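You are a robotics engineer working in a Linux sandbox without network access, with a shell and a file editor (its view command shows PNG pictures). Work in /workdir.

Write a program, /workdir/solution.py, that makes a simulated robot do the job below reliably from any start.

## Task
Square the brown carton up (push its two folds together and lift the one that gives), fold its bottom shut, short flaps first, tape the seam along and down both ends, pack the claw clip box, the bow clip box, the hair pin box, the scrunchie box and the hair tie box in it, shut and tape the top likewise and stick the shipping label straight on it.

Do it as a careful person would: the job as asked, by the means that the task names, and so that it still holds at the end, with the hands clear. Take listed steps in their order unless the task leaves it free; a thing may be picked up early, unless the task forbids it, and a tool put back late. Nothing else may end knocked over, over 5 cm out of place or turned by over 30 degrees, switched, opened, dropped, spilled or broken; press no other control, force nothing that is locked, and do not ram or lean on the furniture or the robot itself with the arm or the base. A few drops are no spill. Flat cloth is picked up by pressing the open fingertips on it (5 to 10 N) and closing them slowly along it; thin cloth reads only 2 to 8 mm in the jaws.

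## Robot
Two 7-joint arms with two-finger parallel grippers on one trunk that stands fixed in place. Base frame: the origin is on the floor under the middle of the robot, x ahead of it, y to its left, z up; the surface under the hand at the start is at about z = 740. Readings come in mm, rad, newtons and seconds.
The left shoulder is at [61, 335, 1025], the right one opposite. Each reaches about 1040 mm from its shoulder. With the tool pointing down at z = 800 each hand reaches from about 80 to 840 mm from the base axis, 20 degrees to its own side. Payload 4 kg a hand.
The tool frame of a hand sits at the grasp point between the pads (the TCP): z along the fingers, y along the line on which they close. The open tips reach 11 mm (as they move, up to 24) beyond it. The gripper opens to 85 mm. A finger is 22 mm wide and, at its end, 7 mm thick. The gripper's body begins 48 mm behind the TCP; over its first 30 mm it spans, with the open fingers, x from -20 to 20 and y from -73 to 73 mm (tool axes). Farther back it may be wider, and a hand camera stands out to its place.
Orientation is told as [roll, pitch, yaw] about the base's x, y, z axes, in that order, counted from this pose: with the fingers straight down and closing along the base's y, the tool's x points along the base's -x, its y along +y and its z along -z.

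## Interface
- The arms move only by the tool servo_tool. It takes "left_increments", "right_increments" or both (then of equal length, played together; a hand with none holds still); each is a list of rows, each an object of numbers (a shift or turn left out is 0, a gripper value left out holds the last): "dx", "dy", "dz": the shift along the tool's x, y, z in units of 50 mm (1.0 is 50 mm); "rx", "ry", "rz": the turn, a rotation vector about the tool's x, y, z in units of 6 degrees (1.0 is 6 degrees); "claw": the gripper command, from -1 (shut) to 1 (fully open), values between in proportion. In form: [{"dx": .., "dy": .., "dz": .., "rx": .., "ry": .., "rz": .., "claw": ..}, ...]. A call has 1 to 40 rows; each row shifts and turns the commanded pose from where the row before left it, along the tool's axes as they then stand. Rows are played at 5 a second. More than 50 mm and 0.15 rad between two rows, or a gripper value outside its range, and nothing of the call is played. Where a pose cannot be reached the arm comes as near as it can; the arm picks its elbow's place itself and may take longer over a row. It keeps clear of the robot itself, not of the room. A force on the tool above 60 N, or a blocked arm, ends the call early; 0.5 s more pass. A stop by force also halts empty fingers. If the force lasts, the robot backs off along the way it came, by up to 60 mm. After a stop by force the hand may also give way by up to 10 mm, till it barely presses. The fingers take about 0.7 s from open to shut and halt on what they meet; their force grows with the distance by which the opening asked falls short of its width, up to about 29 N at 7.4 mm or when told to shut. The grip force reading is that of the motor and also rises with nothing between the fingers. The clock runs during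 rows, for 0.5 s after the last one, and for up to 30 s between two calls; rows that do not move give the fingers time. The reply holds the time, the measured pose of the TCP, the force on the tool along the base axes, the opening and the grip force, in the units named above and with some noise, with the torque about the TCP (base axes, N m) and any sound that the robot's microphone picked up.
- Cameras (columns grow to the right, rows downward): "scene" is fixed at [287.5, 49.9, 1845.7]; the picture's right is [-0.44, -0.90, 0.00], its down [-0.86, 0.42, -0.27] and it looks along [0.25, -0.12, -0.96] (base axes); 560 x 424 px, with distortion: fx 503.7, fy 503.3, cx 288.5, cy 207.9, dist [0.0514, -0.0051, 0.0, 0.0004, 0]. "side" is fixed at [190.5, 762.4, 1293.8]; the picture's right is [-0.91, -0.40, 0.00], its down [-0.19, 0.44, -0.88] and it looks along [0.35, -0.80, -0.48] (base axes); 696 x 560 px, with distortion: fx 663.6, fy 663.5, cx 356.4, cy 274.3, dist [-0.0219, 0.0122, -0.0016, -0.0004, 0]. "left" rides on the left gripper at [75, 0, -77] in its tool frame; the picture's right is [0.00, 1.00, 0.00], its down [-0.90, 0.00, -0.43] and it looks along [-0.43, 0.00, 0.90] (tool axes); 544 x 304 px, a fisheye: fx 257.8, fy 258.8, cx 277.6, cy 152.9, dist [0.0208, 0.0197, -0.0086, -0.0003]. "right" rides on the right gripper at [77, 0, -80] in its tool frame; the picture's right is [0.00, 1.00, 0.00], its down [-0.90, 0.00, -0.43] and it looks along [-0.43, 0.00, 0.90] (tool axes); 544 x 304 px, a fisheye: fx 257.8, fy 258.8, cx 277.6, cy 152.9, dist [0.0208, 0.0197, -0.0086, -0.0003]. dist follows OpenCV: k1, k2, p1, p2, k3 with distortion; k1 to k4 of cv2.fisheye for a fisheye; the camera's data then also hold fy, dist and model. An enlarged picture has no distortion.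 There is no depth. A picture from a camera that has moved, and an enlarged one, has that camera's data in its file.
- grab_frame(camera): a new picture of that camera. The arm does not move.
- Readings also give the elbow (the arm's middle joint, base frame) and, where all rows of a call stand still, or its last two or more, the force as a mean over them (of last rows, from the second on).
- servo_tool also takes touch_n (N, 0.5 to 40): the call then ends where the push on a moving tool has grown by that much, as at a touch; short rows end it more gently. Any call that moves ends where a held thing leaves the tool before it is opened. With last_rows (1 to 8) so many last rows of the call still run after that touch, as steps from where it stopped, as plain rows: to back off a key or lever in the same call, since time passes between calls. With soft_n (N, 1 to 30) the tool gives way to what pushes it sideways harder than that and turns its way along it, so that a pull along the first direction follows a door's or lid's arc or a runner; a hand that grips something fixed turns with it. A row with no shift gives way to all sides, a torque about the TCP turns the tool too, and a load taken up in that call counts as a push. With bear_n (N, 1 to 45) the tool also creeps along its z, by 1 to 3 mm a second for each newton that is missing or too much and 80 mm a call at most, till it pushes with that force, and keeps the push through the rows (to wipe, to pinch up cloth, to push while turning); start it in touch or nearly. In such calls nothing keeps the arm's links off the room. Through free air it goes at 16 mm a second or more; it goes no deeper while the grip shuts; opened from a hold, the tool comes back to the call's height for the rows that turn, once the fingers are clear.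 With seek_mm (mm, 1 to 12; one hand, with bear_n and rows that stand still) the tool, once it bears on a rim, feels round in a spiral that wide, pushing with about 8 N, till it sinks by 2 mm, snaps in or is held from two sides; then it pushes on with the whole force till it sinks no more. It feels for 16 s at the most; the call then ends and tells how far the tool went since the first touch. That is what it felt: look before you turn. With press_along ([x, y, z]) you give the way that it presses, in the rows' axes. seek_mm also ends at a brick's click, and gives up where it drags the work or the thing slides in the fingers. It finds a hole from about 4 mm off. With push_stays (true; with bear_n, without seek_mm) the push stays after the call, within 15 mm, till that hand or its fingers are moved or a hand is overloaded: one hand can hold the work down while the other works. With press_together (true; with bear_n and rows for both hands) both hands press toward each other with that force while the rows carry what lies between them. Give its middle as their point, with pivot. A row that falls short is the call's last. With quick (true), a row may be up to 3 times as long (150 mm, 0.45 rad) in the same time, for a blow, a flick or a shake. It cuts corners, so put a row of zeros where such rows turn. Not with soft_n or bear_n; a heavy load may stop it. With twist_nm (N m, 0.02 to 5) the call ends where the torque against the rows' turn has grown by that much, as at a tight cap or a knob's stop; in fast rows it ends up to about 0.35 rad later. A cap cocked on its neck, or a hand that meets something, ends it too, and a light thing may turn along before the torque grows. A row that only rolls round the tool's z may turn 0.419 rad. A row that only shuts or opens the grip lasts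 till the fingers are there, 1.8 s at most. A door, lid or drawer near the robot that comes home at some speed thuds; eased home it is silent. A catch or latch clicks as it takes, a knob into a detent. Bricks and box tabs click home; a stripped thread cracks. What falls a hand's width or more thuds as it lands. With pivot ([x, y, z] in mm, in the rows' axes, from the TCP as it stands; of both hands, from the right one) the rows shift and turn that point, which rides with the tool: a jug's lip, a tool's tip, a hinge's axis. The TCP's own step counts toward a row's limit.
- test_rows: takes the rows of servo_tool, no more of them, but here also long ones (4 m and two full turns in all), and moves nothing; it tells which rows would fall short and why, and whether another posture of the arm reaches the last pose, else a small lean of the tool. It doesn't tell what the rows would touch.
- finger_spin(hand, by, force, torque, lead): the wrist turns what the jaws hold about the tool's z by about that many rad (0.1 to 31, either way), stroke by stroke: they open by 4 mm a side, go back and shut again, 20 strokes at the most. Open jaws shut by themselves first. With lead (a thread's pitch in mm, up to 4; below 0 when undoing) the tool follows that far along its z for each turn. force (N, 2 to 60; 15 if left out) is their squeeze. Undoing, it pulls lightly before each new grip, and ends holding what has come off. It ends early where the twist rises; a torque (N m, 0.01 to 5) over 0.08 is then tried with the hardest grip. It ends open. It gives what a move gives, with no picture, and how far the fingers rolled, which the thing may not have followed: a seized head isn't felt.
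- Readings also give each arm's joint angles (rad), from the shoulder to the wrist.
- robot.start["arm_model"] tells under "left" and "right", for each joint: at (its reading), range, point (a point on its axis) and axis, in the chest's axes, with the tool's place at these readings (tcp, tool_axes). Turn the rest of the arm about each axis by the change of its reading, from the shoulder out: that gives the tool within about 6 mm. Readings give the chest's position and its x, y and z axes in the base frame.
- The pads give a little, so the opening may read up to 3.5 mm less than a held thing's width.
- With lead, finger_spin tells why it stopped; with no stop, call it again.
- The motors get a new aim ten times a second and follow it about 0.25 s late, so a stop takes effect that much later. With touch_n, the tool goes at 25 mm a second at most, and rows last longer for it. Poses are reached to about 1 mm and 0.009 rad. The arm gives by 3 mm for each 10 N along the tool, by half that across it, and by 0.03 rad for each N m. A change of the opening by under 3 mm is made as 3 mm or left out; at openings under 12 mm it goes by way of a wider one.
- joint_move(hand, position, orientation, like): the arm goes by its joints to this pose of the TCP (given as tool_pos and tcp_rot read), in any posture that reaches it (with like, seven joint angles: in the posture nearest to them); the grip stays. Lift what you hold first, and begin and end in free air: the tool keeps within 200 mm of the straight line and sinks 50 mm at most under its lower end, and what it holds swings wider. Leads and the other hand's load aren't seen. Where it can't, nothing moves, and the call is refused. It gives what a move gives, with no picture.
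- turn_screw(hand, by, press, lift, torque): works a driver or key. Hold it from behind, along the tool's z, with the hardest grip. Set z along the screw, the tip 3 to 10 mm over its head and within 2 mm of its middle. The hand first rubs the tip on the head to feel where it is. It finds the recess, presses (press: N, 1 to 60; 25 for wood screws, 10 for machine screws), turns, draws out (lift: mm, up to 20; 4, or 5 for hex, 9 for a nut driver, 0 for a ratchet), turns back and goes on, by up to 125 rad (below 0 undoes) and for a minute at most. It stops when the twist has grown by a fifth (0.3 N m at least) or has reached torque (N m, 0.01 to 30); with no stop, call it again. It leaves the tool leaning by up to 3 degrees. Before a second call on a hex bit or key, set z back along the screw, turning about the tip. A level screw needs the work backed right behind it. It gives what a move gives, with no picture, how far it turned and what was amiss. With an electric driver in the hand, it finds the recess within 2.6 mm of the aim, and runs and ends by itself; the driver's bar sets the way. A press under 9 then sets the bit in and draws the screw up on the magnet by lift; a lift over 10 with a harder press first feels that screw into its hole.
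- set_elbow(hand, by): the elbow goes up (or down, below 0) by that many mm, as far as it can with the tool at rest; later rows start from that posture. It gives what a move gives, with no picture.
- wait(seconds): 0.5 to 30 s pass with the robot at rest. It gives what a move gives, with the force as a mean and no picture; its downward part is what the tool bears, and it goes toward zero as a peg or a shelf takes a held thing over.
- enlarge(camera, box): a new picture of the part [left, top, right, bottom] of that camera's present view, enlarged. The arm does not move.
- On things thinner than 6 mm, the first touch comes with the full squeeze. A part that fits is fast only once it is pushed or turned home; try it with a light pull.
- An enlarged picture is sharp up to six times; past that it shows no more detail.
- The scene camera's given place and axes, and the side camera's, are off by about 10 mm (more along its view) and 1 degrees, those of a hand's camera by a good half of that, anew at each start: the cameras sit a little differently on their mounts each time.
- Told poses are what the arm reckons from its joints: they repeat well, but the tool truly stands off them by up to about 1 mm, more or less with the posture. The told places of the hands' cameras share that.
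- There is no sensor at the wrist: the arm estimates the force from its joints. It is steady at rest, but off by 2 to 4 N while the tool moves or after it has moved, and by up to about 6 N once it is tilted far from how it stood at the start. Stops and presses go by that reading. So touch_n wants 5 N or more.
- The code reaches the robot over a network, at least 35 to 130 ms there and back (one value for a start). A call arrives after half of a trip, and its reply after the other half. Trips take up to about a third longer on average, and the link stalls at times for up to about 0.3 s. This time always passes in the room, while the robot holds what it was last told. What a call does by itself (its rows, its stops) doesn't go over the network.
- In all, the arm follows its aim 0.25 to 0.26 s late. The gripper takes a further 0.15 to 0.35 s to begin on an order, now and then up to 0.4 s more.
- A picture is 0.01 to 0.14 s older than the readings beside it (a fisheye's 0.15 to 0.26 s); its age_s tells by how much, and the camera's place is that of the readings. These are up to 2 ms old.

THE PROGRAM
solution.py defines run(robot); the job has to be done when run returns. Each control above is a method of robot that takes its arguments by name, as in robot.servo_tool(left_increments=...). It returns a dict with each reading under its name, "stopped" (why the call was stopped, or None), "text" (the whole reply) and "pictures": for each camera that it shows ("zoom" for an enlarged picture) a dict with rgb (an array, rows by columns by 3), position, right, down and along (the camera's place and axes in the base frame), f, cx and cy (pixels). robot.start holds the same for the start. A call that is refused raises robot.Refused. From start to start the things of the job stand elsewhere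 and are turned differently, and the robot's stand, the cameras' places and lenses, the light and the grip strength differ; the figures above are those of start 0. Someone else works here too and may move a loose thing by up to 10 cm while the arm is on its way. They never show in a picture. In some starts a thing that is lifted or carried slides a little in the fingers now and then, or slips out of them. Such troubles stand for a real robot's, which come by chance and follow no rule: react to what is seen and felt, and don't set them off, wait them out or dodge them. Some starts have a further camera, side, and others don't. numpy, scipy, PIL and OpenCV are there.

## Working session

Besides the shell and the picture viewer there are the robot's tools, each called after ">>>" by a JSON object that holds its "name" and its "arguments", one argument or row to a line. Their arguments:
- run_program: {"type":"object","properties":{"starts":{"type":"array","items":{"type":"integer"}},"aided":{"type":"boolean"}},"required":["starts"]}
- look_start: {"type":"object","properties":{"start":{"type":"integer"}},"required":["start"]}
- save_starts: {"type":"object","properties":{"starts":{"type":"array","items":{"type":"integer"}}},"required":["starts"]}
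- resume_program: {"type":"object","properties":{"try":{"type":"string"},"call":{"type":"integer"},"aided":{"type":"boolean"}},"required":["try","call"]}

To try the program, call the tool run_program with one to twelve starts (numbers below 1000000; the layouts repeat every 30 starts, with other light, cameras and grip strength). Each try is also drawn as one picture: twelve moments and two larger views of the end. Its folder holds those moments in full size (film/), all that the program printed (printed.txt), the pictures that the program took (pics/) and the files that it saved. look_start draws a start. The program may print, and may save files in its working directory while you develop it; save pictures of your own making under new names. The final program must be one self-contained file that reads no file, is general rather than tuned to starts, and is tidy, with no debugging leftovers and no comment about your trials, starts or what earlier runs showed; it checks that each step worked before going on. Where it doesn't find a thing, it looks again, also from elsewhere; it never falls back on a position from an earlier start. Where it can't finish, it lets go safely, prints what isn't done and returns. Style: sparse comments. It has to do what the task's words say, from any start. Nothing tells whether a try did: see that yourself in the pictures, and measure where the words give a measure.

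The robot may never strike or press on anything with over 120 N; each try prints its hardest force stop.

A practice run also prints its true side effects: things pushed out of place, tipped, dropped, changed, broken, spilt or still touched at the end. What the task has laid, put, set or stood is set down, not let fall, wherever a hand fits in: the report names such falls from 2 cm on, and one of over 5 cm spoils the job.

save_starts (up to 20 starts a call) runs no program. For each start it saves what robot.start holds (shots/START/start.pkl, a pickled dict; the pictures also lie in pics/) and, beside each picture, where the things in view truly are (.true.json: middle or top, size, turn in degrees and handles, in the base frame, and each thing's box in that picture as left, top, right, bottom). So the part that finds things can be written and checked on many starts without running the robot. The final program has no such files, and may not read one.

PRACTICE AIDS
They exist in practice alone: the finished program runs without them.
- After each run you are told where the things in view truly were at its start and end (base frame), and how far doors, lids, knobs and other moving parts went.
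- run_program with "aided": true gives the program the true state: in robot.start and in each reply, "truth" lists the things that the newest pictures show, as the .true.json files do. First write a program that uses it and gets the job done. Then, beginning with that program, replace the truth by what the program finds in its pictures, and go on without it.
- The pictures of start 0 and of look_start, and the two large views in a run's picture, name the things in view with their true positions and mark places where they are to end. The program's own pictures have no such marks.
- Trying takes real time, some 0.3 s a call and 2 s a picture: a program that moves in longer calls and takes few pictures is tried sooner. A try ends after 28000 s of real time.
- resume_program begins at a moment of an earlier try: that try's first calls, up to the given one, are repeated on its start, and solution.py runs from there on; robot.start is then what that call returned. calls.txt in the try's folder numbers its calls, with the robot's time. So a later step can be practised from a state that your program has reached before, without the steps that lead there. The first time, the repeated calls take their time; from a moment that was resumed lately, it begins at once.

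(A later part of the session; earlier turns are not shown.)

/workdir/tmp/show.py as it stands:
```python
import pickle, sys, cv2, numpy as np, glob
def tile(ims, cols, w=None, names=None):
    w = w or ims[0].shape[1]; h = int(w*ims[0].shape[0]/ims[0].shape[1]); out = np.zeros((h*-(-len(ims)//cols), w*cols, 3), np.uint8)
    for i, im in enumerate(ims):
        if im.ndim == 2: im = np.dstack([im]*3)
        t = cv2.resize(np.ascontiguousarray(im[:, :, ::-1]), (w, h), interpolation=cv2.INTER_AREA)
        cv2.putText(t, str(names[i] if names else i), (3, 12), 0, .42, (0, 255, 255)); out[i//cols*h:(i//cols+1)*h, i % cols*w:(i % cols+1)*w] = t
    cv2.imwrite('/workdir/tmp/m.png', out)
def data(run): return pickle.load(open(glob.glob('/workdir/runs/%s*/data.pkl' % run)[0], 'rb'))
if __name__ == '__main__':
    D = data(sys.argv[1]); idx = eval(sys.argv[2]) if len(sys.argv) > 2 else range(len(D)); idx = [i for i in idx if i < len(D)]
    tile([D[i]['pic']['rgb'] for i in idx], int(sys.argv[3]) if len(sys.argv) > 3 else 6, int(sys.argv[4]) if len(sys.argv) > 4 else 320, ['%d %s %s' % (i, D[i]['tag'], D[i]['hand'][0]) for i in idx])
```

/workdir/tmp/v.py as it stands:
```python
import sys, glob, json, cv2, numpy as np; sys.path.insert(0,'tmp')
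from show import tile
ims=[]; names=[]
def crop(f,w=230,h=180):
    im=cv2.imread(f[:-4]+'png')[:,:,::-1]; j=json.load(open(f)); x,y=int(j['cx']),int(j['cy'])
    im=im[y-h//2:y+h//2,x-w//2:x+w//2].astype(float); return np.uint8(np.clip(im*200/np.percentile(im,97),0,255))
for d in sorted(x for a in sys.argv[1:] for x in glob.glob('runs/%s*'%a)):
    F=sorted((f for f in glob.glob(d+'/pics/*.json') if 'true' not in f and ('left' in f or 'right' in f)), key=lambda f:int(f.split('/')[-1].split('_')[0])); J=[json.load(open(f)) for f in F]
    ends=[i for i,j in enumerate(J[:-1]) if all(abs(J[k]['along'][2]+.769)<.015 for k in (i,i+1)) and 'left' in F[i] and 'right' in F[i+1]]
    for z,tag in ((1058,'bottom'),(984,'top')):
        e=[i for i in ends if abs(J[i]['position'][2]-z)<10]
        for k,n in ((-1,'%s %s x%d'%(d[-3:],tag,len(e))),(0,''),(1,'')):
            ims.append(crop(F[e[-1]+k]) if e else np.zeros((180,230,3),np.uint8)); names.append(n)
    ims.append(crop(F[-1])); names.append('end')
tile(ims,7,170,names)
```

>>> {"name": "run_program", "arguments": {
  "starts": [417,419,420,432,433,435,436,437,440,442,443,446]
}}

```text
start 417: the program ran to its end; ended at 1683 s after 857 calls; force stops 0; side effects: none; picture: runs/100_start417/film.png
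truly, at the start (base frame, mm): brown carton middle [394.0, -73.0, 742.0], turned -81.0 degrees; claw clip box middle [359.0, -456.0, 761.0], turned 13.0 degrees; brown carton inside top [355.0, -79.0, 818.0], turned -81.0 degrees; bow clip box middle [456.0, -439.0, 757.0], turned 8.0 degrees; hair pin box middle [368.0, -523.0, 754.0], turned 9.0 degrees; scrunchie box middle [482.0, -540.0, 761.0], turned 15.0 degrees; hair tie box middle [382.0, -586.0, 758.0], turned 12.0 degrees; shipping label middle [436.0, 317.0, 815.0], turned -117.0 degrees; brown carton left wall middle [390.0, -43.0, 748.0], turned to 2.0 degrees (shut 90.0, open 0.0); brown carton left bottom flap middle [311.0, -56.0, 748.0], turned to 0.0 degrees (shut 90.0, open 0.0); brown carton left top flap middle [468.0, -30.0, 748.0], turned to 0.0 degrees (shut 90.0, open 0.0); blue tape gun middle [417.0, 138.0, 769.0], turned -3.0 degrees; brown carton front bottom flap middle [312.0, -86.0, 742.0], turned to 0.0 degrees (shut 90.0, open 0.0); brown carton front top flap middle [477.0, -59.0, 742.0], turned to 0.0 degrees (shut 90.0, open 0.0); white order tray middle [419.0, -512.0, 747.0], turned 11.0 degrees; brown carton back wall middle [419.0, -220.0, 751.0], turned to 178.0 degrees (shut 90.0, open 0.0)
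truly, at the end (base frame, mm): brown carton middle [522.0, -191.0, 788.0], turned -121.0 degrees; claw clip box middle [484.0, -167.0, 761.0], turned 150.0 degrees; brown carton inside top [456.0, -151.0, 748.0], turned -121.0 degrees; bow clip box middle [482.0, -169.0, 790.0], turned 150.0 degrees; hair pin box middle [421.0, -133.0, 757.0], turned 60.0 degrees; scrunchie box middle [419.0, -131.0, 784.0], turned 59.0 degrees; hair tie box middle [463.0, -156.0, 817.0], turned 149.0 degrees; shipping label middle [419.0, -139.0, 835.0], turned -31.0 degrees; label feeder middle [466.0, 302.0, 793.0], turned -117.0 degrees; brown carton right top flap middle [419.0, -211.0, 828.0], turned to 92.0 degrees (shut 90.0, open 0.0); brown carton right wall middle [400.0, -245.0, 787.0], turned to 88.4 degrees (shut 90.0, open 0.0); brown carton front top flap middle [489.0, -171.0, 833.0], turned to 90.2 degrees (shut 90.0, open 0.0); brown carton back top flap middle [421.0, -135.0, 833.0], turned to 90.1 degrees (shut 90.0, open 0.0); white order tray middle [419.0, -512.0, 747.0], turned 11.0 degrees; blue tape gun middle [425.0, 138.0, 769.0], turned -3.0 degrees; brown carton left top flap middle [491.0, -94.0, 828.0], turned to 91.5 degrees (shut 90.0, open 0.0)
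truly, parts that move: brown carton left wall turns from 90 (shut) to 0 (open) degrees: 2 at the start, 2 to 90.9 on the way, 88.4 at the end; brown carton left bottom flap turns from 90 (shut) to 0 (open) degrees: 0 at the start, 0 to 145.5 on the way, 89.7 at the end; brown carton left top flap turns from 90 (shut) to 0 (open) degrees: 0 at the start, 0 to 151 on the way, 91.5 at the end; brown carton front bottom flap turns from 90 (shut) to 0 (open) degrees: 0 at the start, 0 to 90.3 on the way, 90 at the end; brown carton front top flap turns from 90 (shut) to 0 (open) degrees: 0 at the start, -59.2 to 90.3 on the way, 90.2 at the end; brown carton back wall turns from 90 (shut) to 0 (open) degrees: 178 at the start, 47.6 to 178 on the way, 91.6 at the end; brown carton back bottom flap turns from 90 (shut) to 0 (open) degrees: 0 at the start, 0 to 90.3 on the way, 90 at the end; brown carton back top flap turns from 90 (shut) to 0 (open) degrees: 0 at the start, -53.5 to 90.2 on the way, 90.1 at the end
square_up: stopped in row 18 (right hand): the arm was blocked (hand on something outside); the commanded pose is now the measured one
turn_to: the left arm has no clear way

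start 419: the program ran to its end; ended at 1632 s after 799 calls; force stops 0; side effects: none; picture: runs/100_start419/film.png
truly, at the start (base frame, mm): brown carton middle [569.0, -12.0, 742.0], turned -81.0 degrees; claw clip box middle [560.0, -477.0, 761.0], turned 177.0 degrees; brown carton inside top [530.0, -18.0, 818.0], turned -81.0 degrees; bow clip box middle [462.0, -465.0, 757.0], turned 172.0 degrees; hair pin box middle [570.0, -409.0, 754.0], turned 173.0 degrees; scrunchie box middle [466.0, -361.0, 761.0], turned 179.0 degrees; hair tie box middle [574.0, -345.0, 758.0], turned 176.0 degrees; shipping label middle [608.0, 419.0, 815.0], turned -95.0 degrees; white order tray middle [518.0, -406.0, 747.0], turned 175.0 degrees; brown carton left bottom flap middle [485.0, 5.0, 748.0], turned to 0.0 degrees (shut 90.0, open 0.0); brown carton front bottom flap middle [486.0, -25.0, 742.0], turned to 0.0 degrees (shut 90.0, open 0.0); brown carton left wall middle [564.0, 18.0, 748.0], turned to 2.0 degrees (shut 90.0, open 0.0); blue tape gun middle [522.0, 239.0, 769.0], turned 1.0 degrees; brown carton back bottom flap middle [509.0, -173.0, 751.0], turned to 0.0 degrees (shut 90.0, open 0.0); brown carton left top flap middle [643.0, 30.0, 748.0], turned to 0.0 degrees (shut 90.0, open 0.0); brown carton back wall middle [592.0, -160.0, 751.0], turned to 178.0 degrees (shut 90.0, open 0.0)
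truly, at the end (base frame, mm): brown carton middle [561.0, -116.0, 787.0], turned -133.0 degrees; claw clip box middle [522.0, -86.0, 761.0], turned -43.0 degrees; brown carton inside top [504.0, -64.0, 748.0], turned -133.0 degrees; bow clip box middle [523.0, -87.0, 790.0], turned -42.0 degrees; hair pin box middle [472.0, -43.0, 757.0], turned 47.0 degrees; scrunchie box middle [471.0, -38.0, 784.0], turned 47.0 degrees; hair tie box middle [511.0, -73.0, 817.0], turned -43.0 degrees; shipping label middle [474.0, -44.0, 835.0], turned -43.0 degrees; blue tape gun middle [522.0, 243.0, 769.0], turned 1.0 degrees; white order tray middle [518.0, -406.0, 747.0], turned 175.0 degrees; brown carton right top flap middle [454.0, -115.0, 828.0], turned to 92.2 degrees (shut 90.0, open 0.0); brown carton right wall middle [430.0, -144.0, 787.0], turned to 87.6 degrees (shut 90.0, open 0.0); label feeder middle [642.0, 415.0, 793.0], turned -95.0 degrees; brown carton front top flap middle [533.0, -90.0, 833.0], turned to 90.0 degrees (shut 90.0, open 0.0)
truly, parts that move: brown carton left bottom flap turns from 90 (shut) to 0 (open) degrees: 0 at the start, 0 to 144.7 on the way, 89.7 at the end; brown carton front bottom flap turns from 90 (shut) to 0 (open) degrees: 0 at the start, 0 to 90.2 on the way, 90 at the end; brown carton left wall turns from 90 (shut) to 0 (open) degrees: 2 at the start, 2 to 90.7 on the way, 87.6 at the end; brown carton back bottom flap turns from 90 (shut) to 0 (open) degrees: 0 at the start, 0 to 90.3 on the way, 90 at the end; brown carton left top flap turns from 90 (shut) to 0 (open) degrees: 0 at the start, 0 to 151.2 on the way, 91.6 at the end; brown carton back wall turns from 90 (shut) to 0 (open) degrees: 178 at the start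, 47.6 to 178 on the way, 92.4 at the end; brown carton front top flap turns from 90 (shut) to 0 (open) degrees: 0 at the start, -53.5 to 90.1 on the way, 90 at the end; brown carton back top flap turns from 90 (shut) to 0 (open) degrees: 0 at the start, -58.1 to 90 on the way, 89.9 at the end

start 420: the program ran to its end; ended at 1662 s after 818 calls; force stops 0; side effects: none; picture: runs/100_start420/film.png
truly, at the start (base frame, mm): brown carton middle [535.0, -15.0, 742.0], turned -103.0 degrees; claw clip box middle [573.0, -518.0, 761.0], turned 158.0 degrees; brown carton inside top [496.0, -6.0, 818.0], turned -103.0 degrees; bow clip box middle [484.0, -477.0, 757.0], turned 153.0 degrees; hair pin box middle [604.0, -458.0, 754.0], turned 154.0 degrees; scrunchie box middle [521.0, -379.0, 761.0], turned 160.0 degrees; hair tie box middle [628.0, -398.0, 758.0], turned 157.0 degrees; shipping label middle [596.0, 381.0, 815.0], turned -107.0 degrees; white order tray middle [556.0, -438.0, 747.0], turned 156.0 degrees; brown carton left wall middle [542.0, 14.0, 748.0], turned to 2.0 degrees (shut 90.0, open 0.0); brown carton left bottom flap middle [464.0, 32.0, 748.0], turned to 0.0 degrees (shut 90.0, open 0.0); brown carton left top flap middle [619.0, -4.0, 748.0], turned to 0.0 degrees (shut 90.0, open 0.0); brown carton front bottom flap middle [453.0, 4.0, 742.0], turned to 0.0 degrees (shut 90.0, open 0.0); brown carton front top flap middle [616.0, -34.0, 742.0], turned to 0.0 degrees (shut 90.0, open 0.0); blue tape gun middle [596.0, 210.0, 769.0], turned -3.0 degrees; brown carton back wall middle [501.0, -161.0, 751.0], turned to 178.0 degrees (shut 90.0, open 0.0)
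truly, at the end (base frame, mm): brown carton middle [557.0, -111.0, 788.0], turned -132.0 degrees; claw clip box middle [518.0, -81.0, 761.0], turned -43.0 degrees; brown carton inside top [501.0, -59.0, 748.0], turned -132.0 degrees; bow clip box middle [517.0, -80.0, 790.0], turned -43.0 degrees; hair pin box middle [467.0, -37.0, 757.0], turned 48.0 degrees; scrunchie box middle [468.0, -33.0, 784.0], turned 47.0 degrees; hair tie box middle [500.0, -64.0, 817.0], turned -42.0 degrees; shipping label middle [470.0, -41.0, 835.0], turned -41.0 degrees; white order tray middle [556.0, -438.0, 747.0], turned 156.0 degrees; label feeder middle [629.0, 371.0, 793.0], turned -107.0 degrees; brown carton right top flap middle [451.0, -112.0, 828.0], turned to 92.0 degrees (shut 90.0, open 0.0); blue tape gun middle [593.0, 212.0, 769.0], turned -2.0 degrees; brown carton right wall middle [427.0, -141.0, 787.0], turned to 87.5 degrees (shut 90.0, open 0.0); brown carton front top flap middle [529.0, -85.0, 833.0], turned to 90.2 degrees (shut 90.0, open 0.0)
truly, parts that move: brown carton left wall turns from 90 (shut) to 0 (open) degrees: 2 at the start, 2 to 90.7 on the way, 87.5 at the end; brown carton left bottom flap turns from 90 (shut) to 0 (open) degrees: 0 at the start, 0 to 151.5 on the way, 89.7 at the end; brown carton left top flap turns from 90 (shut) to 0 (open) degrees: 0 at the start, 0 to 151 on the way, 91.5 at the end; brown carton front bottom flap turns from 90 (shut) to 0 (open) degrees: 0 at the start, 0 to 90.4 on the way, 89.9 at the end; brown carton front top flap turns from 90 (shut) to 0 (open) degrees: 0 at the start, -52.2 to 90.3 on the way, 90.2 at the end; brown carton back wall turns from 90 (shut) to 0 (open) degrees: 178 at the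 start, 47.4 to 178 on the way, 92.5 at the end; brown carton right wall turns from 90 (shut) to 0 (open) degrees: 2 at the start, 2 to 132.6 on the way, 87.5 at the end; brown carton right bottom flap turns from 90 (shut) to 0 (open) degrees: -0 at the start, -0 to 151.4 on the way, 89.7 at the end

start 432: the program ran to its end; ended at 1555 s after 797 calls; force stops 0; side effects: none; picture: runs/100_start432/film.png
truly, at the start (base frame, mm): brown carton middle [541.0, -48.0, 742.0], turned -82.0 degrees; claw clip box middle [607.0, -433.0, 761.0], turned -95.0 degrees; brown carton inside top [502.0, -54.0, 818.0], turned -82.0 degrees; bow clip box middle [593.0, -530.0, 757.0], turned -100.0 degrees; hair pin box middle [540.0, -420.0, 754.0], turned -99.0 degrees; scrunchie box middle [489.0, -523.0, 761.0], turned -93.0 degrees; hair tie box middle [476.0, -415.0, 758.0], turned -96.0 degrees; shipping label middle [614.0, 347.0, 815.0], turned -97.0 degrees; brown carton left wall middle [537.0, -18.0, 748.0], turned to 2.0 degrees (shut 90.0, open 0.0); white order tray middle [536.0, -472.0, 747.0], turned -97.0 degrees; brown carton left top flap middle [616.0, -7.0, 748.0], turned to 0.0 degrees (shut 90.0, open 0.0); brown carton left bottom flap middle [457.0, -30.0, 748.0], turned to 0.0 degrees (shut 90.0, open 0.0); brown carton front top flap middle [624.0, -36.0, 742.0], turned to 0.0 degrees (shut 90.0, open 0.0); brown carton front bottom flap middle [458.0, -60.0, 742.0], turned to 0.0 degrees (shut 90.0, open 0.0); blue tape gun middle [534.0, 199.0, 769.0], turned 0.0 degrees; brown carton back wall middle [562.0, -197.0, 751.0], turned to 178.0 degrees (shut 90.0, open 0.0)
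truly, at the end (base frame, mm): brown carton middle [553.0, -168.0, 787.0], turned -121.0 degrees; claw clip box middle [512.0, -146.0, 761.0], turned -30.0 degrees; brown carton inside top [487.0, -129.0, 748.0], turned -121.0 degrees; shipping label middle [452.0, -118.0, 835.0], turned -29.0 degrees; brown carton right top flap middle [451.0, -189.0, 827.0], turned to 92.8 degrees (shut 90.0, open 0.0); brown carton right wall middle [432.0, -222.0, 787.0], turned to 88.4 degrees (shut 90.0, open 0.0); brown carton front top flap middle [521.0, -148.0, 833.0], turned to 90.0 degrees (shut 90.0, open 0.0); white order tray middle [533.0, -472.0, 747.0], turned -97.0 degrees; blue tape gun middle [532.0, 191.0, 769.0], turned 0.0 degrees; brown carton back top flap middle [452.0, -112.0, 833.0], turned to 90.0 degrees (shut 90.0, open 0.0); label feeder middle [648.0, 343.0, 793.0], turned -97.0 degrees; brown carton left top flap middle [522.0, -72.0, 828.0], turned to 91.8 degrees (shut 90.0, open 0.0); brown carton back wall middle [419.0, -93.0, 787.0], turned to 91.6 degrees (shut 90.0, open 0.0)
truly, parts that move: brown carton left wall turns from 90 (shut) to 0 (open) degrees: 2 at the start, 2 to 90.5 on the way, 88.4 at the end; brown carton left top flap turns from 90 (shut) to 0 (open) degrees: 0 at the start, 0 to 151.6 on the way, 91.8 at the end; brown carton left bottom flap turns from 90 (shut) to 0 (open) degrees: 0 at the start, 0 to 149.6 on the way, 89.7 at the end; brown carton front top flap turns from 90 (shut) to 0 (open) degrees: 0 at the start, -60.7 to 90.2 on the way, 90 at the end; brown carton front bottom flap turns from 90 (shut) to 0 (open) degrees: 0 at the start, 0 to 90.3 on the way, 90 at the end; brown carton back wall turns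 from 90 (shut) to 0 (open) degrees: 178 at the start, 48.1 to 178 on the way, 91.6 at the end; brown carton right bottom flap turns from 90 (shut) to 0 (open) degrees: -0 at the start, -0 to 154.6 on the way, 89.7 at the end; brown carton back bottom flap turns from 90 (shut) to 0 (open) degrees: 0 at the start, 0 to 90.4 on the way, 90 at the end

start 433: the program ran to its end; ended at 1578 s after 788 calls; force stops 0; side effects: none; picture: runs/100_start433/film.png
truly, at the start (base frame, mm): brown carton middle [440.0, 16.0, 742.0], turned -98.0 degrees; claw clip box middle [645.0, -408.0, 761.0], turned -163.0 degrees; brown carton inside top [401.0, 21.0, 818.0], turned -98.0 degrees; bow clip box middle [550.0, -431.0, 757.0], turned -168.0 degrees; hair pin box middle [632.0, -341.0, 754.0], turned -167.0 degrees; scrunchie box middle [518.0, -332.0, 761.0], turned -161.0 degrees; hair tie box middle [614.0, -280.0, 758.0], turned -164.0 degrees; shipping label middle [477.0, 453.0, 815.0], turned -103.0 degrees; brown carton left wall middle [444.0, 45.0, 748.0], turned to 2.0 degrees (shut 90.0, open 0.0); white order tray middle [582.0, -356.0, 747.0], turned -165.0 degrees; brown carton left top flap middle [523.0, 34.0, 748.0], turned to 0.0 degrees (shut 90.0, open 0.0); brown carton left bottom flap middle [365.0, 57.0, 748.0], turned to 0.0 degrees (shut 90.0, open 0.0); brown carton front top flap middle [523.0, 4.0, 742.0], turned to 0.0 degrees (shut 90.0, open 0.0); brown carton right top flap middle [493.0, -174.0, 744.0], turned to -0.0 degrees (shut 90.0, open 0.0); brown carton front bottom flap middle [357.0, 28.0, 742.0], turned to 0.0 degrees (shut 90.0, open 0.0); brown carton back top flap middle [501.0, -145.0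, 751.0], turned to 0.0 degrees (shut 90.0, open 0.0)
truly, at the end (base frame, mm): brown carton middle [538.0, -85.0, 788.0], turned -133.0 degrees; claw clip box middle [501.0, -55.0, 761.0], turned -42.0 degrees; brown carton inside top [481.0, -33.0, 748.0], turned -133.0 degrees; hair pin box middle [454.0, -11.0, 757.0], turned 47.0 degrees; scrunchie box middle [449.0, -6.0, 784.0], turned -133.0 degrees; hair tie box middle [485.0, -39.0, 817.0], turned -43.0 degrees; shipping label middle [452.0, -15.0, 835.0], turned -40.0 degrees; blue tape gun middle [480.0, 262.0, 769.0], turned -14.0 degrees; label feeder middle [510.0, 446.0, 793.0], turned -103.0 degrees; white order tray middle [583.0, -352.0, 747.0], turned -166.0 degrees; brown carton right top flap middle [433.0, -85.0, 827.0], turned to 92.9 degrees (shut 90.0, open 0.0); brown carton right wall middle [408.0, -114.0, 787.0], turned to 88.2 degrees (shut 90.0, open 0.0); brown carton front top flap middle [510.0, -59.0, 833.0], turned to 90.1 degrees (shut 90.0, open 0.0); brown carton left top flap middle [527.0, 15.0, 829.0], turned to 90.6 degrees (shut 90.0, open 0.0); brown carton back top flap middle [450.0, -11.0, 833.0], turned to 90.1 degrees (shut 90.0, open 0.0); brown carton left wall middle [552.0, 44.0, 787.0], turned to 88.2 degrees (shut 90.0, open 0.0)
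truly, parts that move: brown carton left wall turns from 90 (shut) to 0 (open) degrees: 2 at the start, 2 to 91.2 on the way, 88.2 at the end; brown carton left top flap turns from 90 (shut) to 0 (open) degrees: 0 at the start, 0 to 149.6 on the way, 90.6 at the end; brown carton left bottom flap turns from 90 (shut) to 0 (open) degrees: 0 at the start, 0 to 145.6 on the way, 89.7 at the end; brown carton front top flap turns from 90 (shut) to 0 (open) degrees: 0 at the start, -61.8 to 90.2 on the way, 90.1 at the end; brown carton right top flap turns from 90 (shut) to 0 (open) degrees: -0 at the start, -0 to 153.3 on the way, 92.9 at the end; brown carton front bottom flap turns from 90 (shut) to 0 (open) degrees: 0 at the start, 0 to 90.3 on the way, 90 at the end; brown carton back top flap turns from 90 (shut) to 0 (open) degrees: 0 at the start, -50.6 to 90.2 on the way, 90.1 at the end; brown carton back wall turns from 90 (shut) to 0 (open) degrees: 178 at the start, 48.4 to 178 on the way, 91.8 at the end
turn_to: stopped (right hand): the arm was blocked (upper arm on something outside); the commanded pose is now the measured one

start 435: the program ran to its end; ended at 1757 s after 857 calls; force stops 0; side effects: none; picture: runs/100_start435/film.png
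truly, at the start (base frame, mm): brown carton middle [444.0, -99.0, 742.0], turned -100.0 degrees; claw clip box middle [323.0, -484.0, 761.0], turned 43.0 degrees; brown carton inside top [405.0, -92.0, 818.0], turned -100.0 degrees; bow clip box middle [399.0, -421.0, 757.0], turned 38.0 degrees; hair pin box middle [364.0, -538.0, 754.0], turned 39.0 degrees; scrunchie box middle [471.0, -497.0, 761.0], turned 45.0 degrees; hair tie box middle [407.0, -585.0, 758.0], turned 42.0 degrees; shipping label middle [437.0, 361.0, 815.0], turned -93.0 degrees; brown carton left bottom flap middle [371.0, -56.0, 748.0], turned to 0.0 degrees (shut 90.0, open 0.0); brown carton front bottom flap middle [362.0, -85.0, 742.0], turned to 0.0 degrees (shut 90.0, open 0.0); brown carton left wall middle [449.0, -69.0, 748.0], turned to 2.0 degrees (shut 90.0, open 0.0); brown carton left top flap middle [528.0, -82.0, 748.0], turned to 0.0 degrees (shut 90.0, open 0.0); white order tray middle [402.0, -503.0, 747.0], turned 41.0 degrees; brown carton front top flap middle [527.0, -113.0, 742.0], turned to 0.0 degrees (shut 90.0, open 0.0); brown carton back bottom flap middle [337.0, -233.0, 751.0], turned to 0.0 degrees (shut 90.0, open 0.0); brown carton back wall middle [420.0, -247.0, 751.0], turned to 178.0 degrees (shut 90.0, open 0.0)
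truly, at the end (base frame, mm): brown carton middle [545.0, -153.0, 788.0], turned -120.0 degrees; brown carton inside top [478.0, -115.0, 748.0], turned -120.0 degrees; bow clip box middle [504.0, -133.0, 790.0], turned 151.0 degrees; hair pin box middle [443.0, -99.0, 757.0], turned -119.0 degrees; scrunchie box middle [437.0, -96.0, 784.0], turned 60.0 degrees; hair tie box middle [479.0, -121.0, 817.0], turned 150.0 degrees; shipping label middle [443.0, -101.0, 835.0], turned -29.0 degrees; label feeder middle [471.0, 360.0, 793.0], turned -93.0 degrees; brown carton right top flap middle [442.0, -175.0, 827.0], turned to 92.8 degrees (shut 90.0, open 0.0); blue tape gun middle [413.0, 199.0, 769.0], turned 9.0 degrees; brown carton right wall middle [424.0, -209.0, 787.0], turned to 88.8 degrees (shut 90.0, open 0.0); white order tray middle [402.0, -503.0, 747.0], turned 41.0 degrees; brown carton front top flap middle [512.0, -134.0, 833.0], turned to 90.3 degrees (shut 90.0, open 0.0); brown carton back top flap middle [443.0, -98.0, 833.0], turned to 90.3 degrees (shut 90.0, open 0.0); brown carton right bottom flap middle [443.0, -175.0, 746.0], turned to 89.7 degrees (shut 90.0, open 0.0)
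truly, parts that move: brown carton left bottom flap turns from 90 (shut) to 0 (open) degrees: 0 at the start, 0 to 143.2 on the way, 89.7 at the end; brown carton front bottom flap turns from 90 (shut) to 0 (open) degrees: 0 at the start, 0 to 90.3 on the way, 89.9 at the end; brown carton left wall turns from 90 (shut) to 0 (open) degrees: 2 at the start, 2 to 91 on the way, 88.8 at the end; brown carton left top flap turns from 90 (shut) to 0 (open) degrees: 0 at the start, 0 to 151.9 on the way, 92.1 at the end; brown carton front top flap turns from 90 (shut) to 0 (open) degrees: 0 at the start, -56.1 to 90.4 on the way, 90.3 at the end; brown carton back bottom flap turns from 90 (shut) to 0 (open) degrees: 0 at the start, 0 to 90.3 on the way, 89.9 at the end; brown carton back wall turns from 90 (shut) to 0 (open) degrees: 178 at the start, 47.7 to 178 on the way, 91.2 at the end; brown carton back top flap turns from 90 (shut) to 0 (open) degrees: 0 at the start, -55.7 to 90.4 on the way, 90.3 at the end

start 436: the program ran to its end; ended at 1651 s after 798 calls; force stops 0; side effects: none; picture: runs/100_start436/film.png
truly, at the start (base frame, mm): brown carton middle [525.0, 91.0, 742.0], turned -81.0 degrees; claw clip box middle [407.0, -312.0, 761.0], turned 13.0 degrees; brown carton inside top [486.0, 85.0, 818.0], turned -81.0 degrees; bow clip box middle [503.0, -296.0, 757.0], turned 8.0 degrees; hair pin box middle [416.0, -380.0, 754.0], turned 9.0 degrees; scrunchie box middle [529.0, -397.0, 761.0], turned 15.0 degrees; hair tie box middle [430.0, -442.0, 758.0], turned 12.0 degrees; shipping label middle [555.0, 475.0, 815.0], turned -110.0 degrees; white order tray middle [466.0, -368.0, 747.0], turned 11.0 degrees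; brown carton left bottom flap middle [441.0, 108.0, 748.0], turned to 0.0 degrees (shut 90.0, open 0.0); brown carton right bottom flap middle [475.0, -99.0, 744.0], turned to -0.0 degrees (shut 90.0, open 0.0); brown carton left wall middle [520.0, 121.0, 748.0], turned to 2.0 degrees (shut 90.0, open 0.0); brown carton front bottom flap middle [442.0, 78.0, 742.0], turned to 0.0 degrees (shut 90.0, open 0.0); brown carton back bottom flap middle [466.0, -70.0, 751.0], turned to 0.0 degrees (shut 90.0, open 0.0); brown carton back wall middle [549.0, -57.0, 751.0], turned to 178.0 degrees (shut 90.0, open 0.0); blue tape gun middle [500.0, 301.0, 769.0], turned -1.0 degrees
truly, at the end (base frame, mm): brown carton middle [538.0, -60.0, 787.0], turned -140.0 degrees; claw clip box middle [505.0, -27.0, 761.0], turned 130.0 degrees; brown carton inside top [488.0, -1.0, 748.0], turned -140.0 degrees; bow clip box middle [503.0, -27.0, 790.0], turned 130.0 degrees; hair pin box middle [458.0, 27.0, 757.0], turned 40.0 degrees; scrunchie box middle [457.0, 31.0, 784.0], turned 40.0 degrees; hair tie box middle [487.0, -7.0, 817.0], turned 130.0 degrees; shipping label middle [459.0, 20.0, 835.0], turned -49.0 degrees; blue tape gun middle [495.0, 299.0, 769.0], turned -1.0 degrees; white order tray middle [466.0, -368.0, 747.0], turned 11.0 degrees; label feeder middle [587.0, 464.0, 793.0], turned -110.0 degrees; brown carton back top flap middle [459.0, 25.0, 833.0], turned to 90.0 degrees (shut 90.0, open 0.0); brown carton left top flap middle [540.0, 40.0, 828.0], turned to 91.4 degrees (shut 90.0, open 0.0); brown carton back wall middle [434.0, 54.0, 787.0], turned to 92.5 degrees (shut 90.0, open 0.0); brown carton right top flap middle [432.0, -46.0, 828.0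], turned to 92.3 degrees (shut 90.0, open 0.0); brown carton left wall middle [568.0, 66.0, 787.0], turned to 87.5 degrees (shut 90.0, open 0.0)
truly, parts that move: brown carton left bottom flap turns from 90 (shut) to 0 (open) degrees: 0 at the start, 0 to 149.2 on the way, 89.7 at the end; brown carton right bottom flap turns from 90 (shut) to 0 (open) degrees: -0 at the start, -0 to 153.7 on the way, 89.7 at the end; brown carton left wall turns from 90 (shut) to 0 (open) degrees: 2 at the start, 2 to 90.4 on the way, 87.5 at the end; brown carton front bottom flap turns from 90 (shut) to 0 (open) degrees: 0 at the start, 0 to 90.3 on the way, 90 at the end; brown carton back bottom flap turns from 90 (shut) to 0 (open) degrees: 0 at the start, 0 to 90.4 on the way, 90 at the end; brown carton back wall turns from 90 (shut) to 0 (open) degrees: 178 at the start, 48.2 to 178 on the way, 92.5 at the end; brown carton left top flap turns from 90 (shut) to 0 (open) degrees: 0 at the start, 0 to 150.9 on the way, 91.4 at the end; brown carton front top flap turns from 90 (shut) to 0 (open) degrees: 0 at the start, -59.7 to 90 on the way, 89.9 at the end

start 437: the program ran to its end; ended at 1656 s after 820 calls; force stops 0; side effects: none; picture: runs/100_start437/film.png
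truly, at the start (base frame, mm): brown carton middle [470.0, 13.0, 742.0], turned -84.0 degrees; claw clip box middle [603.0, -483.0, 761.0], turned 164.0 degrees; brown carton inside top [430.0, 9.0, 818.0], turned -84.0 degrees; bow clip box middle [511.0, -451.0, 757.0], turned 159.0 degrees; hair pin box middle [628.0, -420.0, 754.0], turned 160.0 degrees; scrunchie box middle [537.0, -350.0, 761.0], turned 166.0 degrees; hair tie box middle [646.0, -358.0, 758.0], turned 163.0 degrees; shipping label middle [484.0, 403.0, 815.0], turned -94.0 degrees; brown carton left wall middle [467.0, 43.0, 748.0], turned to 2.0 degrees (shut 90.0, open 0.0); brown carton left bottom flap middle [387.0, 35.0, 748.0], turned to 0.0 degrees (shut 90.0, open 0.0); brown carton left top flap middle [546.0, 50.0, 748.0], turned to 0.0 degrees (shut 90.0, open 0.0); brown carton back wall middle [484.0, -137.0, 751.0], turned to 178.0 degrees (shut 90.0, open 0.0); brown carton front bottom flap middle [386.0, 4.0, 742.0], turned to 0.0 degrees (shut 90.0, open 0.0); brown carton back bottom flap middle [401.0, -145.0, 751.0], turned to 0.0 degrees (shut 90.0, open 0.0); blue tape gun middle [498.0, 236.0, 769.0], turned 4.0 degrees; brown carton front top flap middle [553.0, 21.0, 742.0], turned to 0.0 degrees (shut 90.0, open 0.0)
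truly, at the end (base frame, mm): brown carton middle [559.0, -113.0, 788.0], turned -134.0 degrees; claw clip box middle [521.0, -84.0, 761.0], turned -44.0 degrees; brown carton inside top [504.0, -60.0, 748.0], turned -134.0 degrees; bow clip box middle [525.0, -85.0, 790.0], turned -44.0 degrees; hair pin box middle [475.0, -38.0, 757.0], turned 46.0 degrees; scrunchie box middle [471.0, -33.0, 784.0], turned 46.0 degrees; hair tie box middle [505.0, -69.0, 817.0], turned -44.0 degrees; shipping label middle [472.0, -39.0, 835.0], turned -42.0 degrees; label feeder middle [518.0, 401.0, 793.0], turned -94.0 degrees; blue tape gun middle [494.0, 236.0, 769.0], turned 4.0 degrees; white order tray middle [578.0, -406.0, 747.0], turned 162.0 degrees; brown carton right top flap middle [453.0, -111.0, 827.0], turned to 93.0 degrees (shut 90.0, open 0.0); brown carton right wall middle [428.0, -139.0, 787.0], turned to 87.6 degrees (shut 90.0, open 0.0); brown carton front top flap middle [532.0, -86.0, 833.0], turned to 90.1 degrees (shut 90.0, open 0.0)
truly, parts that move: brown carton left wall turns from 90 (shut) to 0 (open) degrees: 2 at the start, 2 to 91 on the way, 87.6 at the end; brown carton left bottom flap turns from 90 (shut) to 0 (open) degrees: 0 at the start, 0 to 147 on the way, 89.7 at the end; brown carton left top flap turns from 90 (shut) to 0 (open) degrees: 0 at the start, 0 to 150.8 on the way, 91.3 at the end; brown carton back wall turns from 90 (shut) to 0 (open) degrees: 178 at the start, 47.4 to 178 on the way, 92.4 at the end; brown carton front bottom flap turns from 90 (shut) to 0 (open) degrees: 0 at the start, 0 to 90.3 on the way, 90 at the end; brown carton back bottom flap turns from 90 (shut) to 0 (open) degrees: 0 at the start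, 0 to 90.4 on the way, 90 at the end; brown carton front top flap turns from 90 (shut) to 0 (open) degrees: 0 at the start, -50.9 to 90.2 on the way, 90.1 at the end; brown carton back top flap turns from 90 (shut) to 0 (open) degrees: 0 at the start, -61.3 to 90.1 on the way, 90.1 at the end
pack: the bow clip box is not where it was

start 440: the program ran to its end; ended at 1585 s after 797 calls; force stops 0; side effects: none; picture: runs/100_start440/film.png
truly, at the start (base frame, mm): brown carton middle [600.0, -110.0, 742.0], turned -93.0 degrees; claw clip box middle [552.0, -574.0, 761.0], turned 111.0 degrees; brown carton inside top [561.0, -108.0, 818.0], turned -93.0 degrees; bow clip box middle [522.0, -480.0, 757.0], turned 106.0 degrees; hair pin box middle [618.0, -555.0, 754.0], turned 107.0 degrees; scrunchie box middle [619.0, -441.0, 761.0], turned 113.0 degrees; hair tie box middle [678.0, -533.0, 758.0], turned 110.0 degrees; shipping label middle [632.0, 326.0, 815.0], turned -64.0 degrees; brown carton left bottom flap middle [522.0, -76.0, 748.0], turned to 0.0 degrees (shut 90.0, open 0.0); brown carton left wall middle [602.0, -80.0, 748.0], turned to 2.0 degrees (shut 90.0, open 0.0); brown carton front bottom flap middle [516.0, -106.0, 742.0], turned to 0.0 degrees (shut 90.0, open 0.0); brown carton left top flap middle [681.0, -84.0, 748.0], turned to 0.0 degrees (shut 90.0, open 0.0); white order tray middle [599.0, -507.0, 747.0], turned 109.0 degrees; brown carton back bottom flap middle [510.0, -256.0, 751.0], turned to 0.0 degrees (shut 90.0, open 0.0); brown carton front top flap middle [684.0, -114.0, 742.0], turned to 0.0 degrees (shut 90.0, open 0.0); blue tape gun middle [617.0, 186.0, 769.0], turned 0.0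 degrees
truly, at the end (base frame, mm): brown carton middle [586.0, -139.0, 787.0], turned -128.0 degrees; claw clip box middle [548.0, -110.0, 761.0], turned 142.0 degrees; brown carton inside top [526.0, -92.0, 748.0], turned -128.0 degrees; bow clip box middle [546.0, -111.0, 790.0], turned 142.0 degrees; hair pin box middle [494.0, -70.0, 757.0], turned 52.0 degrees; scrunchie box middle [490.0, -67.0, 784.0], turned 142.0 degrees; hair tie box middle [527.0, -96.0, 817.0], turned 142.0 degrees; shipping label middle [494.0, -74.0, 835.0], turned -39.0 degrees; brown carton right top flap middle [482.0, -146.0, 828.0], turned to 91.9 degrees (shut 90.0, open 0.0); brown carton right wall middle [459.0, -177.0, 787.0], turned to 89.0 degrees (shut 90.0, open 0.0); label feeder middle [663.0, 341.0, 793.0], turned -64.0 degrees; brown carton front top flap middle [556.0, -115.0, 833.0], turned to 89.9 degrees (shut 90.0, open 0.0); white order tray middle [599.0, -507.0, 747.0], turned 109.0 degrees; blue tape gun middle [615.0, 187.0, 769.0], turned 0.0 degrees; brown carton back top flap middle [494.0, -70.0, 833.0], turned to 90.0 degrees (shut 90.0, open 0.0)
truly, parts that move: brown carton left bottom flap turns from 90 (shut) to 0 (open) degrees: 0 at the start, 0 to 158.4 on the way, 89.7 at the end; brown carton left wall turns from 90 (shut) to 0 (open) degrees: 2 at the start, 2 to 90.2 on the way, 89 at the end; brown carton front bottom flap turns from 90 (shut) to 0 (open) degrees: 0 at the start, 0 to 90.3 on the way, 90 at the end; brown carton left top flap turns from 90 (shut) to 0 (open) degrees: 0 at the start, 0 to 152.8 on the way, 92.6 at the end; brown carton back bottom flap turns from 90 (shut) to 0 (open) degrees: 0 at the start, 0 to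 90.3 on the way, 90 at the end; brown carton front top flap turns from 90 (shut) to 0 (open) degrees: 0 at the start, -50 to 90 on the way, 89.9 at the end; brown carton back wall turns from 90 (shut) to 0 (open) degrees: 178 at the start, 47.5 to 178 on the way, 91 at the end; brown carton back top flap turns from 90 (shut) to 0 (open) degrees: 0 at the start, -59.7 to 90 on the way, 90 at the end
pack: the hair pin box is not where it was

start 442: the program ran to its end; ended at 1810 s after 888 calls; force stops 0; side effects: none; picture: runs/100_start442/film.png
truly, at the start (base frame, mm): brown carton middle [523.0, -22.0, 742.0], turned -88.0 degrees; claw clip box middle [409.0, -442.0, 761.0], turned 86.0 degrees; brown carton inside top [483.0, -24.0, 818.0], turned -88.0 degrees; bow clip box middle [421.0, -345.0, 757.0], turned 81.0 degrees; hair pin box middle [476.0, -453.0, 754.0], turned 82.0 degrees; scrunchie box middle [525.0, -349.0, 761.0], turned 88.0 degrees; hair tie box middle [540.0, -457.0, 758.0], turned 85.0 degrees; shipping label middle [577.0, 378.0, 815.0], turned -125.0 degrees; white order tray middle [480.0, -401.0, 747.0], turned 84.0 degrees; brown carton left bottom flap middle [442.0, 5.0, 748.0], turned to 0.0 degrees (shut 90.0, open 0.0); blue tape gun middle [515.0, 177.0, 769.0], turned -1.0 degrees; brown carton left wall middle [522.0, 8.0, 748.0], turned to 2.0 degrees (shut 90.0, open 0.0); brown carton front bottom flap middle [439.0, -25.0, 742.0], turned to 0.0 degrees (shut 90.0, open 0.0); brown carton left top flap middle [602.0, 10.0, 748.0], turned to 0.0 degrees (shut 90.0, open 0.0); brown carton right wall middle [529.0, -203.0, 744.0], turned to 2.0 degrees (shut 90.0, open 0.0); brown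 carton front top flap middle [607.0, -20.0, 742.0], turned to 0.0 degrees (shut 90.0, open 0.0)
truly, at the end (base frame, mm): brown carton middle [530.0, -118.0, 787.0], turned -133.0 degrees; brown carton inside top [474.0, -66.0, 748.0], turned -133.0 degrees; bow clip box middle [495.0, -91.0, 790.0], turned 137.0 degrees; hair pin box middle [443.0, -43.0, 757.0], turned 47.0 degrees; scrunchie box middle [439.0, -39.0, 784.0], turned 137.0 degrees; hair tie box middle [474.0, -73.0, 817.0], turned 137.0 degrees; shipping label middle [443.0, -49.0, 835.0], turned -41.0 degrees; white order tray middle [480.0, -401.0, 747.0], turned 84.0 degrees; label feeder middle [605.0, 359.0, 793.0], turned -125.0 degrees; blue tape gun middle [518.0, 194.0, 769.0], turned -7.0 degrees; brown carton right top flap middle [424.0, -118.0, 827.0], turned to 92.8 degrees (shut 90.0, open 0.0); brown carton right wall middle [399.0, -147.0, 787.0], turned to 87.5 degrees (shut 90.0, open 0.0); brown carton front top flap middle [502.0, -92.0, 833.0], turned to 90.0 degrees (shut 90.0, open 0.0)
truly, parts that move: brown carton left bottom flap turns from 90 (shut) to 0 (open) degrees: 0 at the start, 0 to 156.7 on the way, 89.7 at the end; brown carton left wall turns from 90 (shut) to 0 (open) degrees: 2 at the start, 2 to 90.5 on the way, 87.5 at the end; brown carton front bottom flap turns from 90 (shut) to 0 (open) degrees: 0 at the start, 0 to 90.4 on the way, 90 at the end; brown carton left top flap turns from 90 (shut) to 0 (open) degrees: 0 at the start, 0 to 149.8 on the way, 90.7 at the end; brown carton right wall turns from 90 (shut) to 0 (open) degrees: 2 at the start, 2 to 132.1 on the way, 87.5 at the end; brown carton front top flap turns from 90 (shut) to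 0 (open) degrees: 0 at the start, -58.5 to 90 on the way, 90 at the end; brown carton right bottom flap turns from 90 (shut) to 0 (open) degrees: -0 at the start, -0 to 147.2 on the way, 89.7 at the end; brown carton back bottom flap turns from 90 (shut) to 0 (open) degrees: 0 at the start, 0 to 90.3 on the way, 90 at the end
square_up: a finger met something beside the fold
square_up: a finger met something beside the fold
square_up: a finger met something beside the fold
square_up: a finger met something beside the fold

start 443: the program ran to its end; ended at 1628 s after 807 calls; force stops 0; side effects: none; picture: runs/100_start443/film.png
truly, at the start (base frame, mm): brown carton middle [500.0, -21.0, 742.0], turned -98.0 degrees; claw clip box middle [611.0, -551.0, 761.0], turned -174.0 degrees; brown carton inside top [461.0, -16.0, 818.0], turned -98.0 degrees; bow clip box middle [513.0, -557.0, 757.0], turned -179.0 degrees; hair pin box middle [610.0, -483.0, 754.0], turned -178.0 degrees; scrunchie box middle [500.0, -453.0, 761.0], turned -172.0 degrees; hair tie box middle [604.0, -420.0, 758.0], turned -175.0 degrees; shipping label middle [552.0, 383.0, 815.0], turned -122.0 degrees; brown carton left bottom flap middle [425.0, 19.0, 748.0], turned to 0.0 degrees (shut 90.0, open 0.0); brown carton front bottom flap middle [417.0, -10.0, 742.0], turned to 0.0 degrees (shut 90.0, open 0.0); white order tray middle [558.0, -489.0, 747.0], turned -176.0 degrees; brown carton left wall middle [504.0, 9.0, 748.0], turned to 2.0 degrees (shut 90.0, open 0.0); brown carton back bottom flap middle [397.0, -159.0, 751.0], turned to 0.0 degrees (shut 90.0, open 0.0); brown carton right bottom flap middle [397.0, -189.0, 744.0], turned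 to -0.0 degrees (shut 90.0, open 0.0); brown carton back wall middle [480.0, -170.0, 751.0], turned to 178.0 degrees (shut 90.0, open 0.0); brown carton left top flap middle [584.0, -2.0, 748.0], turned to 0.0 degrees (shut 90.0, open 0.0)
truly, at the end (base frame, mm): brown carton middle [554.0, -172.0, 787.0], turned -121.0 degrees; claw clip box middle [509.0, -151.0, 761.0], turned -30.0 degrees; brown carton inside top [488.0, -133.0, 748.0], turned -121.0 degrees; bow clip box middle [510.0, -150.0, 790.0], turned -30.0 degrees; hair pin box middle [456.0, -118.0, 757.0], turned 59.0 degrees; scrunchie box middle [448.0, -112.0, 784.0], turned -121.0 degrees; hair tie box middle [490.0, -138.0, 817.0], turned -31.0 degrees; shipping label middle [454.0, -119.0, 835.0], turned -30.0 degrees; brown carton right top flap middle [452.0, -193.0, 827.0], turned to 92.6 degrees (shut 90.0, open 0.0); brown carton right wall middle [433.0, -226.0, 787.0], turned to 88.5 degrees (shut 90.0, open 0.0); label feeder middle [581.0, 365.0, 793.0], turned -122.0 degrees; brown carton front top flap middle [522.0, -152.0, 833.0], turned to 89.9 degrees (shut 90.0, open 0.0); blue tape gun middle [545.0, 182.0, 769.0], turned -2.0 degrees; brown carton back top flap middle [453.0, -116.0, 833.0], turned to 90.0 degrees (shut 90.0, open 0.0); white order tray middle [560.0, -487.0, 747.0], turned -177.0 degrees; brown carton right bottom flap middle [452.0, -193.0, 745.0], turned to 89.7 degrees (shut 90.0, open 0.0)
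truly, parts that move: brown carton left bottom flap turns from 90 (shut) to 0 (open) degrees: 0 at the start, 0 to 158.5 on the way, 89.7 at the end; brown carton front bottom flap turns from 90 (shut) to 0 (open) degrees: 0 at the start, 0 to 90 on the way, 90 at the end; brown carton left wall turns from 90 (shut) to 0 (open) degrees: 2 at the start, 2 to 90.2 on the way, 88.5 at the end; brown carton back bottom flap turns from 90 (shut) to 0 (open) degrees: 0 at the start, 0 to 90.3 on the way, 90 at the end; brown carton right bottom flap turns from 90 (shut) to 0 (open) degrees: -0 at the start, -0 to 141.5 on the way, 89.7 at the end; brown carton back wall turns from 90 (shut) to 0 (open) degrees: 178 at the start, 48 to 178 on the way, 91.5 at the end; brown carton left top flap turns from 90 (shut) to 0 (open) degrees: 0 at the start, 0 to 151.7 on the way, 91.9 at the end; brown carton front top flap turns from 90 (shut) to 0 (open) degrees: 0 at the start, -59.9 to 90 on the way, 89.9 at the end

start 446: the program ran to its end; ended at 1656 s after 805 calls; force stops 0; side effects: none; picture: runs/100_start446/film.png
truly, at the start (base frame, mm): brown carton middle [562.0, -38.0, 742.0], turned -87.0 degrees; claw clip box middle [415.0, -523.0, 761.0], turned 56.0 degrees; brown carton inside top [522.0, -41.0, 818.0], turned -87.0 degrees; bow clip box middle [474.0, -444.0, 757.0], turned 51.0 degrees; hair pin box middle [468.0, -565.0, 754.0], turned 52.0 degrees; scrunchie box middle [562.0, -500.0, 761.0], turned 58.0 degrees; hair tie box middle [522.0, -601.0, 758.0], turned 55.0 degrees; shipping label middle [607.0, 346.0, 815.0], turned -74.0 degrees; brown carton left bottom flap middle [480.0, -13.0, 748.0], turned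 to 0.0 degrees (shut 90.0, open 0.0); brown carton front bottom flap middle [478.0, -43.0, 742.0], turned to 0.0 degrees (shut 90.0, open 0.0); white order tray middle [497.0, -522.0, 747.0], turned 54.0 degrees; brown carton left wall middle [560.0, -8.0, 748.0], turned to 2.0 degrees (shut 90.0, open 0.0); brown carton back bottom flap middle [487.0, -193.0, 751.0], turned to 0.0 degrees (shut 90.0, open 0.0); brown carton back wall middle [571.0, -188.0, 751.0], turned to 178.0 degrees (shut 90.0, open 0.0); blue tape gun middle [524.0, 205.0, 769.0], turned 1.0 degrees; brown carton left top flap middle [640.0, -3.0, 748.0], turned to 0.0 degrees (shut 90.0, open 0.0)
truly, at the end (base frame, mm): brown carton middle [555.0, -158.0, 787.0], turned -124.0 degrees; claw clip box middle [512.0, -135.0, 761.0], turned 145.0 degrees; brown carton inside top [492.0, -115.0, 748.0], turned -124.0 degrees; bow clip box middle [517.0, -135.0, 790.0], turned 145.0 degrees; hair pin box middle [457.0, -97.0, 757.0], turned -125.0 degrees; scrunchie box middle [455.0, -94.0, 784.0], turned -35.0 degrees; hair tie box middle [498.0, -123.0, 817.0], turned 145.0 degrees; shipping label middle [456.0, -100.0, 835.0], turned -34.0 degrees; brown carton right top flap middle [450.0, -173.0, 827.0], turned to 93.2 degrees (shut 90.0, open 0.0); brown carton right wall middle [429.0, -205.0, 787.0], turned to 87.7 degrees (shut 90.0, open 0.0); blue tape gun middle [519.0, 203.0, 769.0], turned 2.0 degrees; white order tray middle [497.0, -522.0, 747.0], turned 54.0 degrees; brown carton front top flap middle [523.0, -137.0, 833.0], turned to 90.0 degrees (shut 90.0, open 0.0); label feeder middle [639.0, 355.0, 793.0], turned -74.0 degrees; brown carton back top flap middle [456.0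, -98.0, 833.0], turned to 90.0 degrees (shut 90.0, open 0.0)
truly, parts that move: brown carton left bottom flap turns from 90 (shut) to 0 (open) degrees: 0 at the start, 0 to 152.4 on the way, 89.7 at the end; brown carton front bottom flap turns from 90 (shut) to 0 (open) degrees: 0 at the start, 0 to 90.4 on the way, 90 at the end; brown carton left wall turns from 90 (shut) to 0 (open) degrees: 2 at the start, 2 to 90.9 on the way, 87.7 at the end; brown carton back bottom flap turns from 90 (shut) to 0 (open) degrees: 0 at the start, 0 to 90.3 on the way, 90 at the end; brown carton back wall turns from 90 (shut) to 0 (open) degrees: 178 at the start, 47.3 to 178 on the way, 92.3 at the end; brown carton left top flap turns from 90 (shut) to 0 (open) degrees: 0 at the start, 0 to 151.5 on the way, 91.8 at the end; brown carton front top flap turns from 90 (shut) to 0 (open) degrees: 0 at the start, -55.6 to 90.1 on the way, 90 at the end; brown carton back top flap turns from 90 (shut) to 0 (open) degrees: 0 at the start, -55.7 to 90.1 on the way, 90 at the end
```

```bash
cd /workdir; python3 tmp/v.py 100; awk '$2>225 && $2<900 && ($4=="joint_move" || $4=="set_elbow" || $4=="wait"){d=$2-p; if(($4=="wait"&&d>1.5&&d<3)||(q=="joint_move"&&0)) print prev" || "$0} {p=$2; prev=$0}' runs/100_start433/calls.txt
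```

```text
331 678.4 s joint_move || 332 680.0 s wait
444 894.6 s servo_tool || 445 897.2 s wait
```

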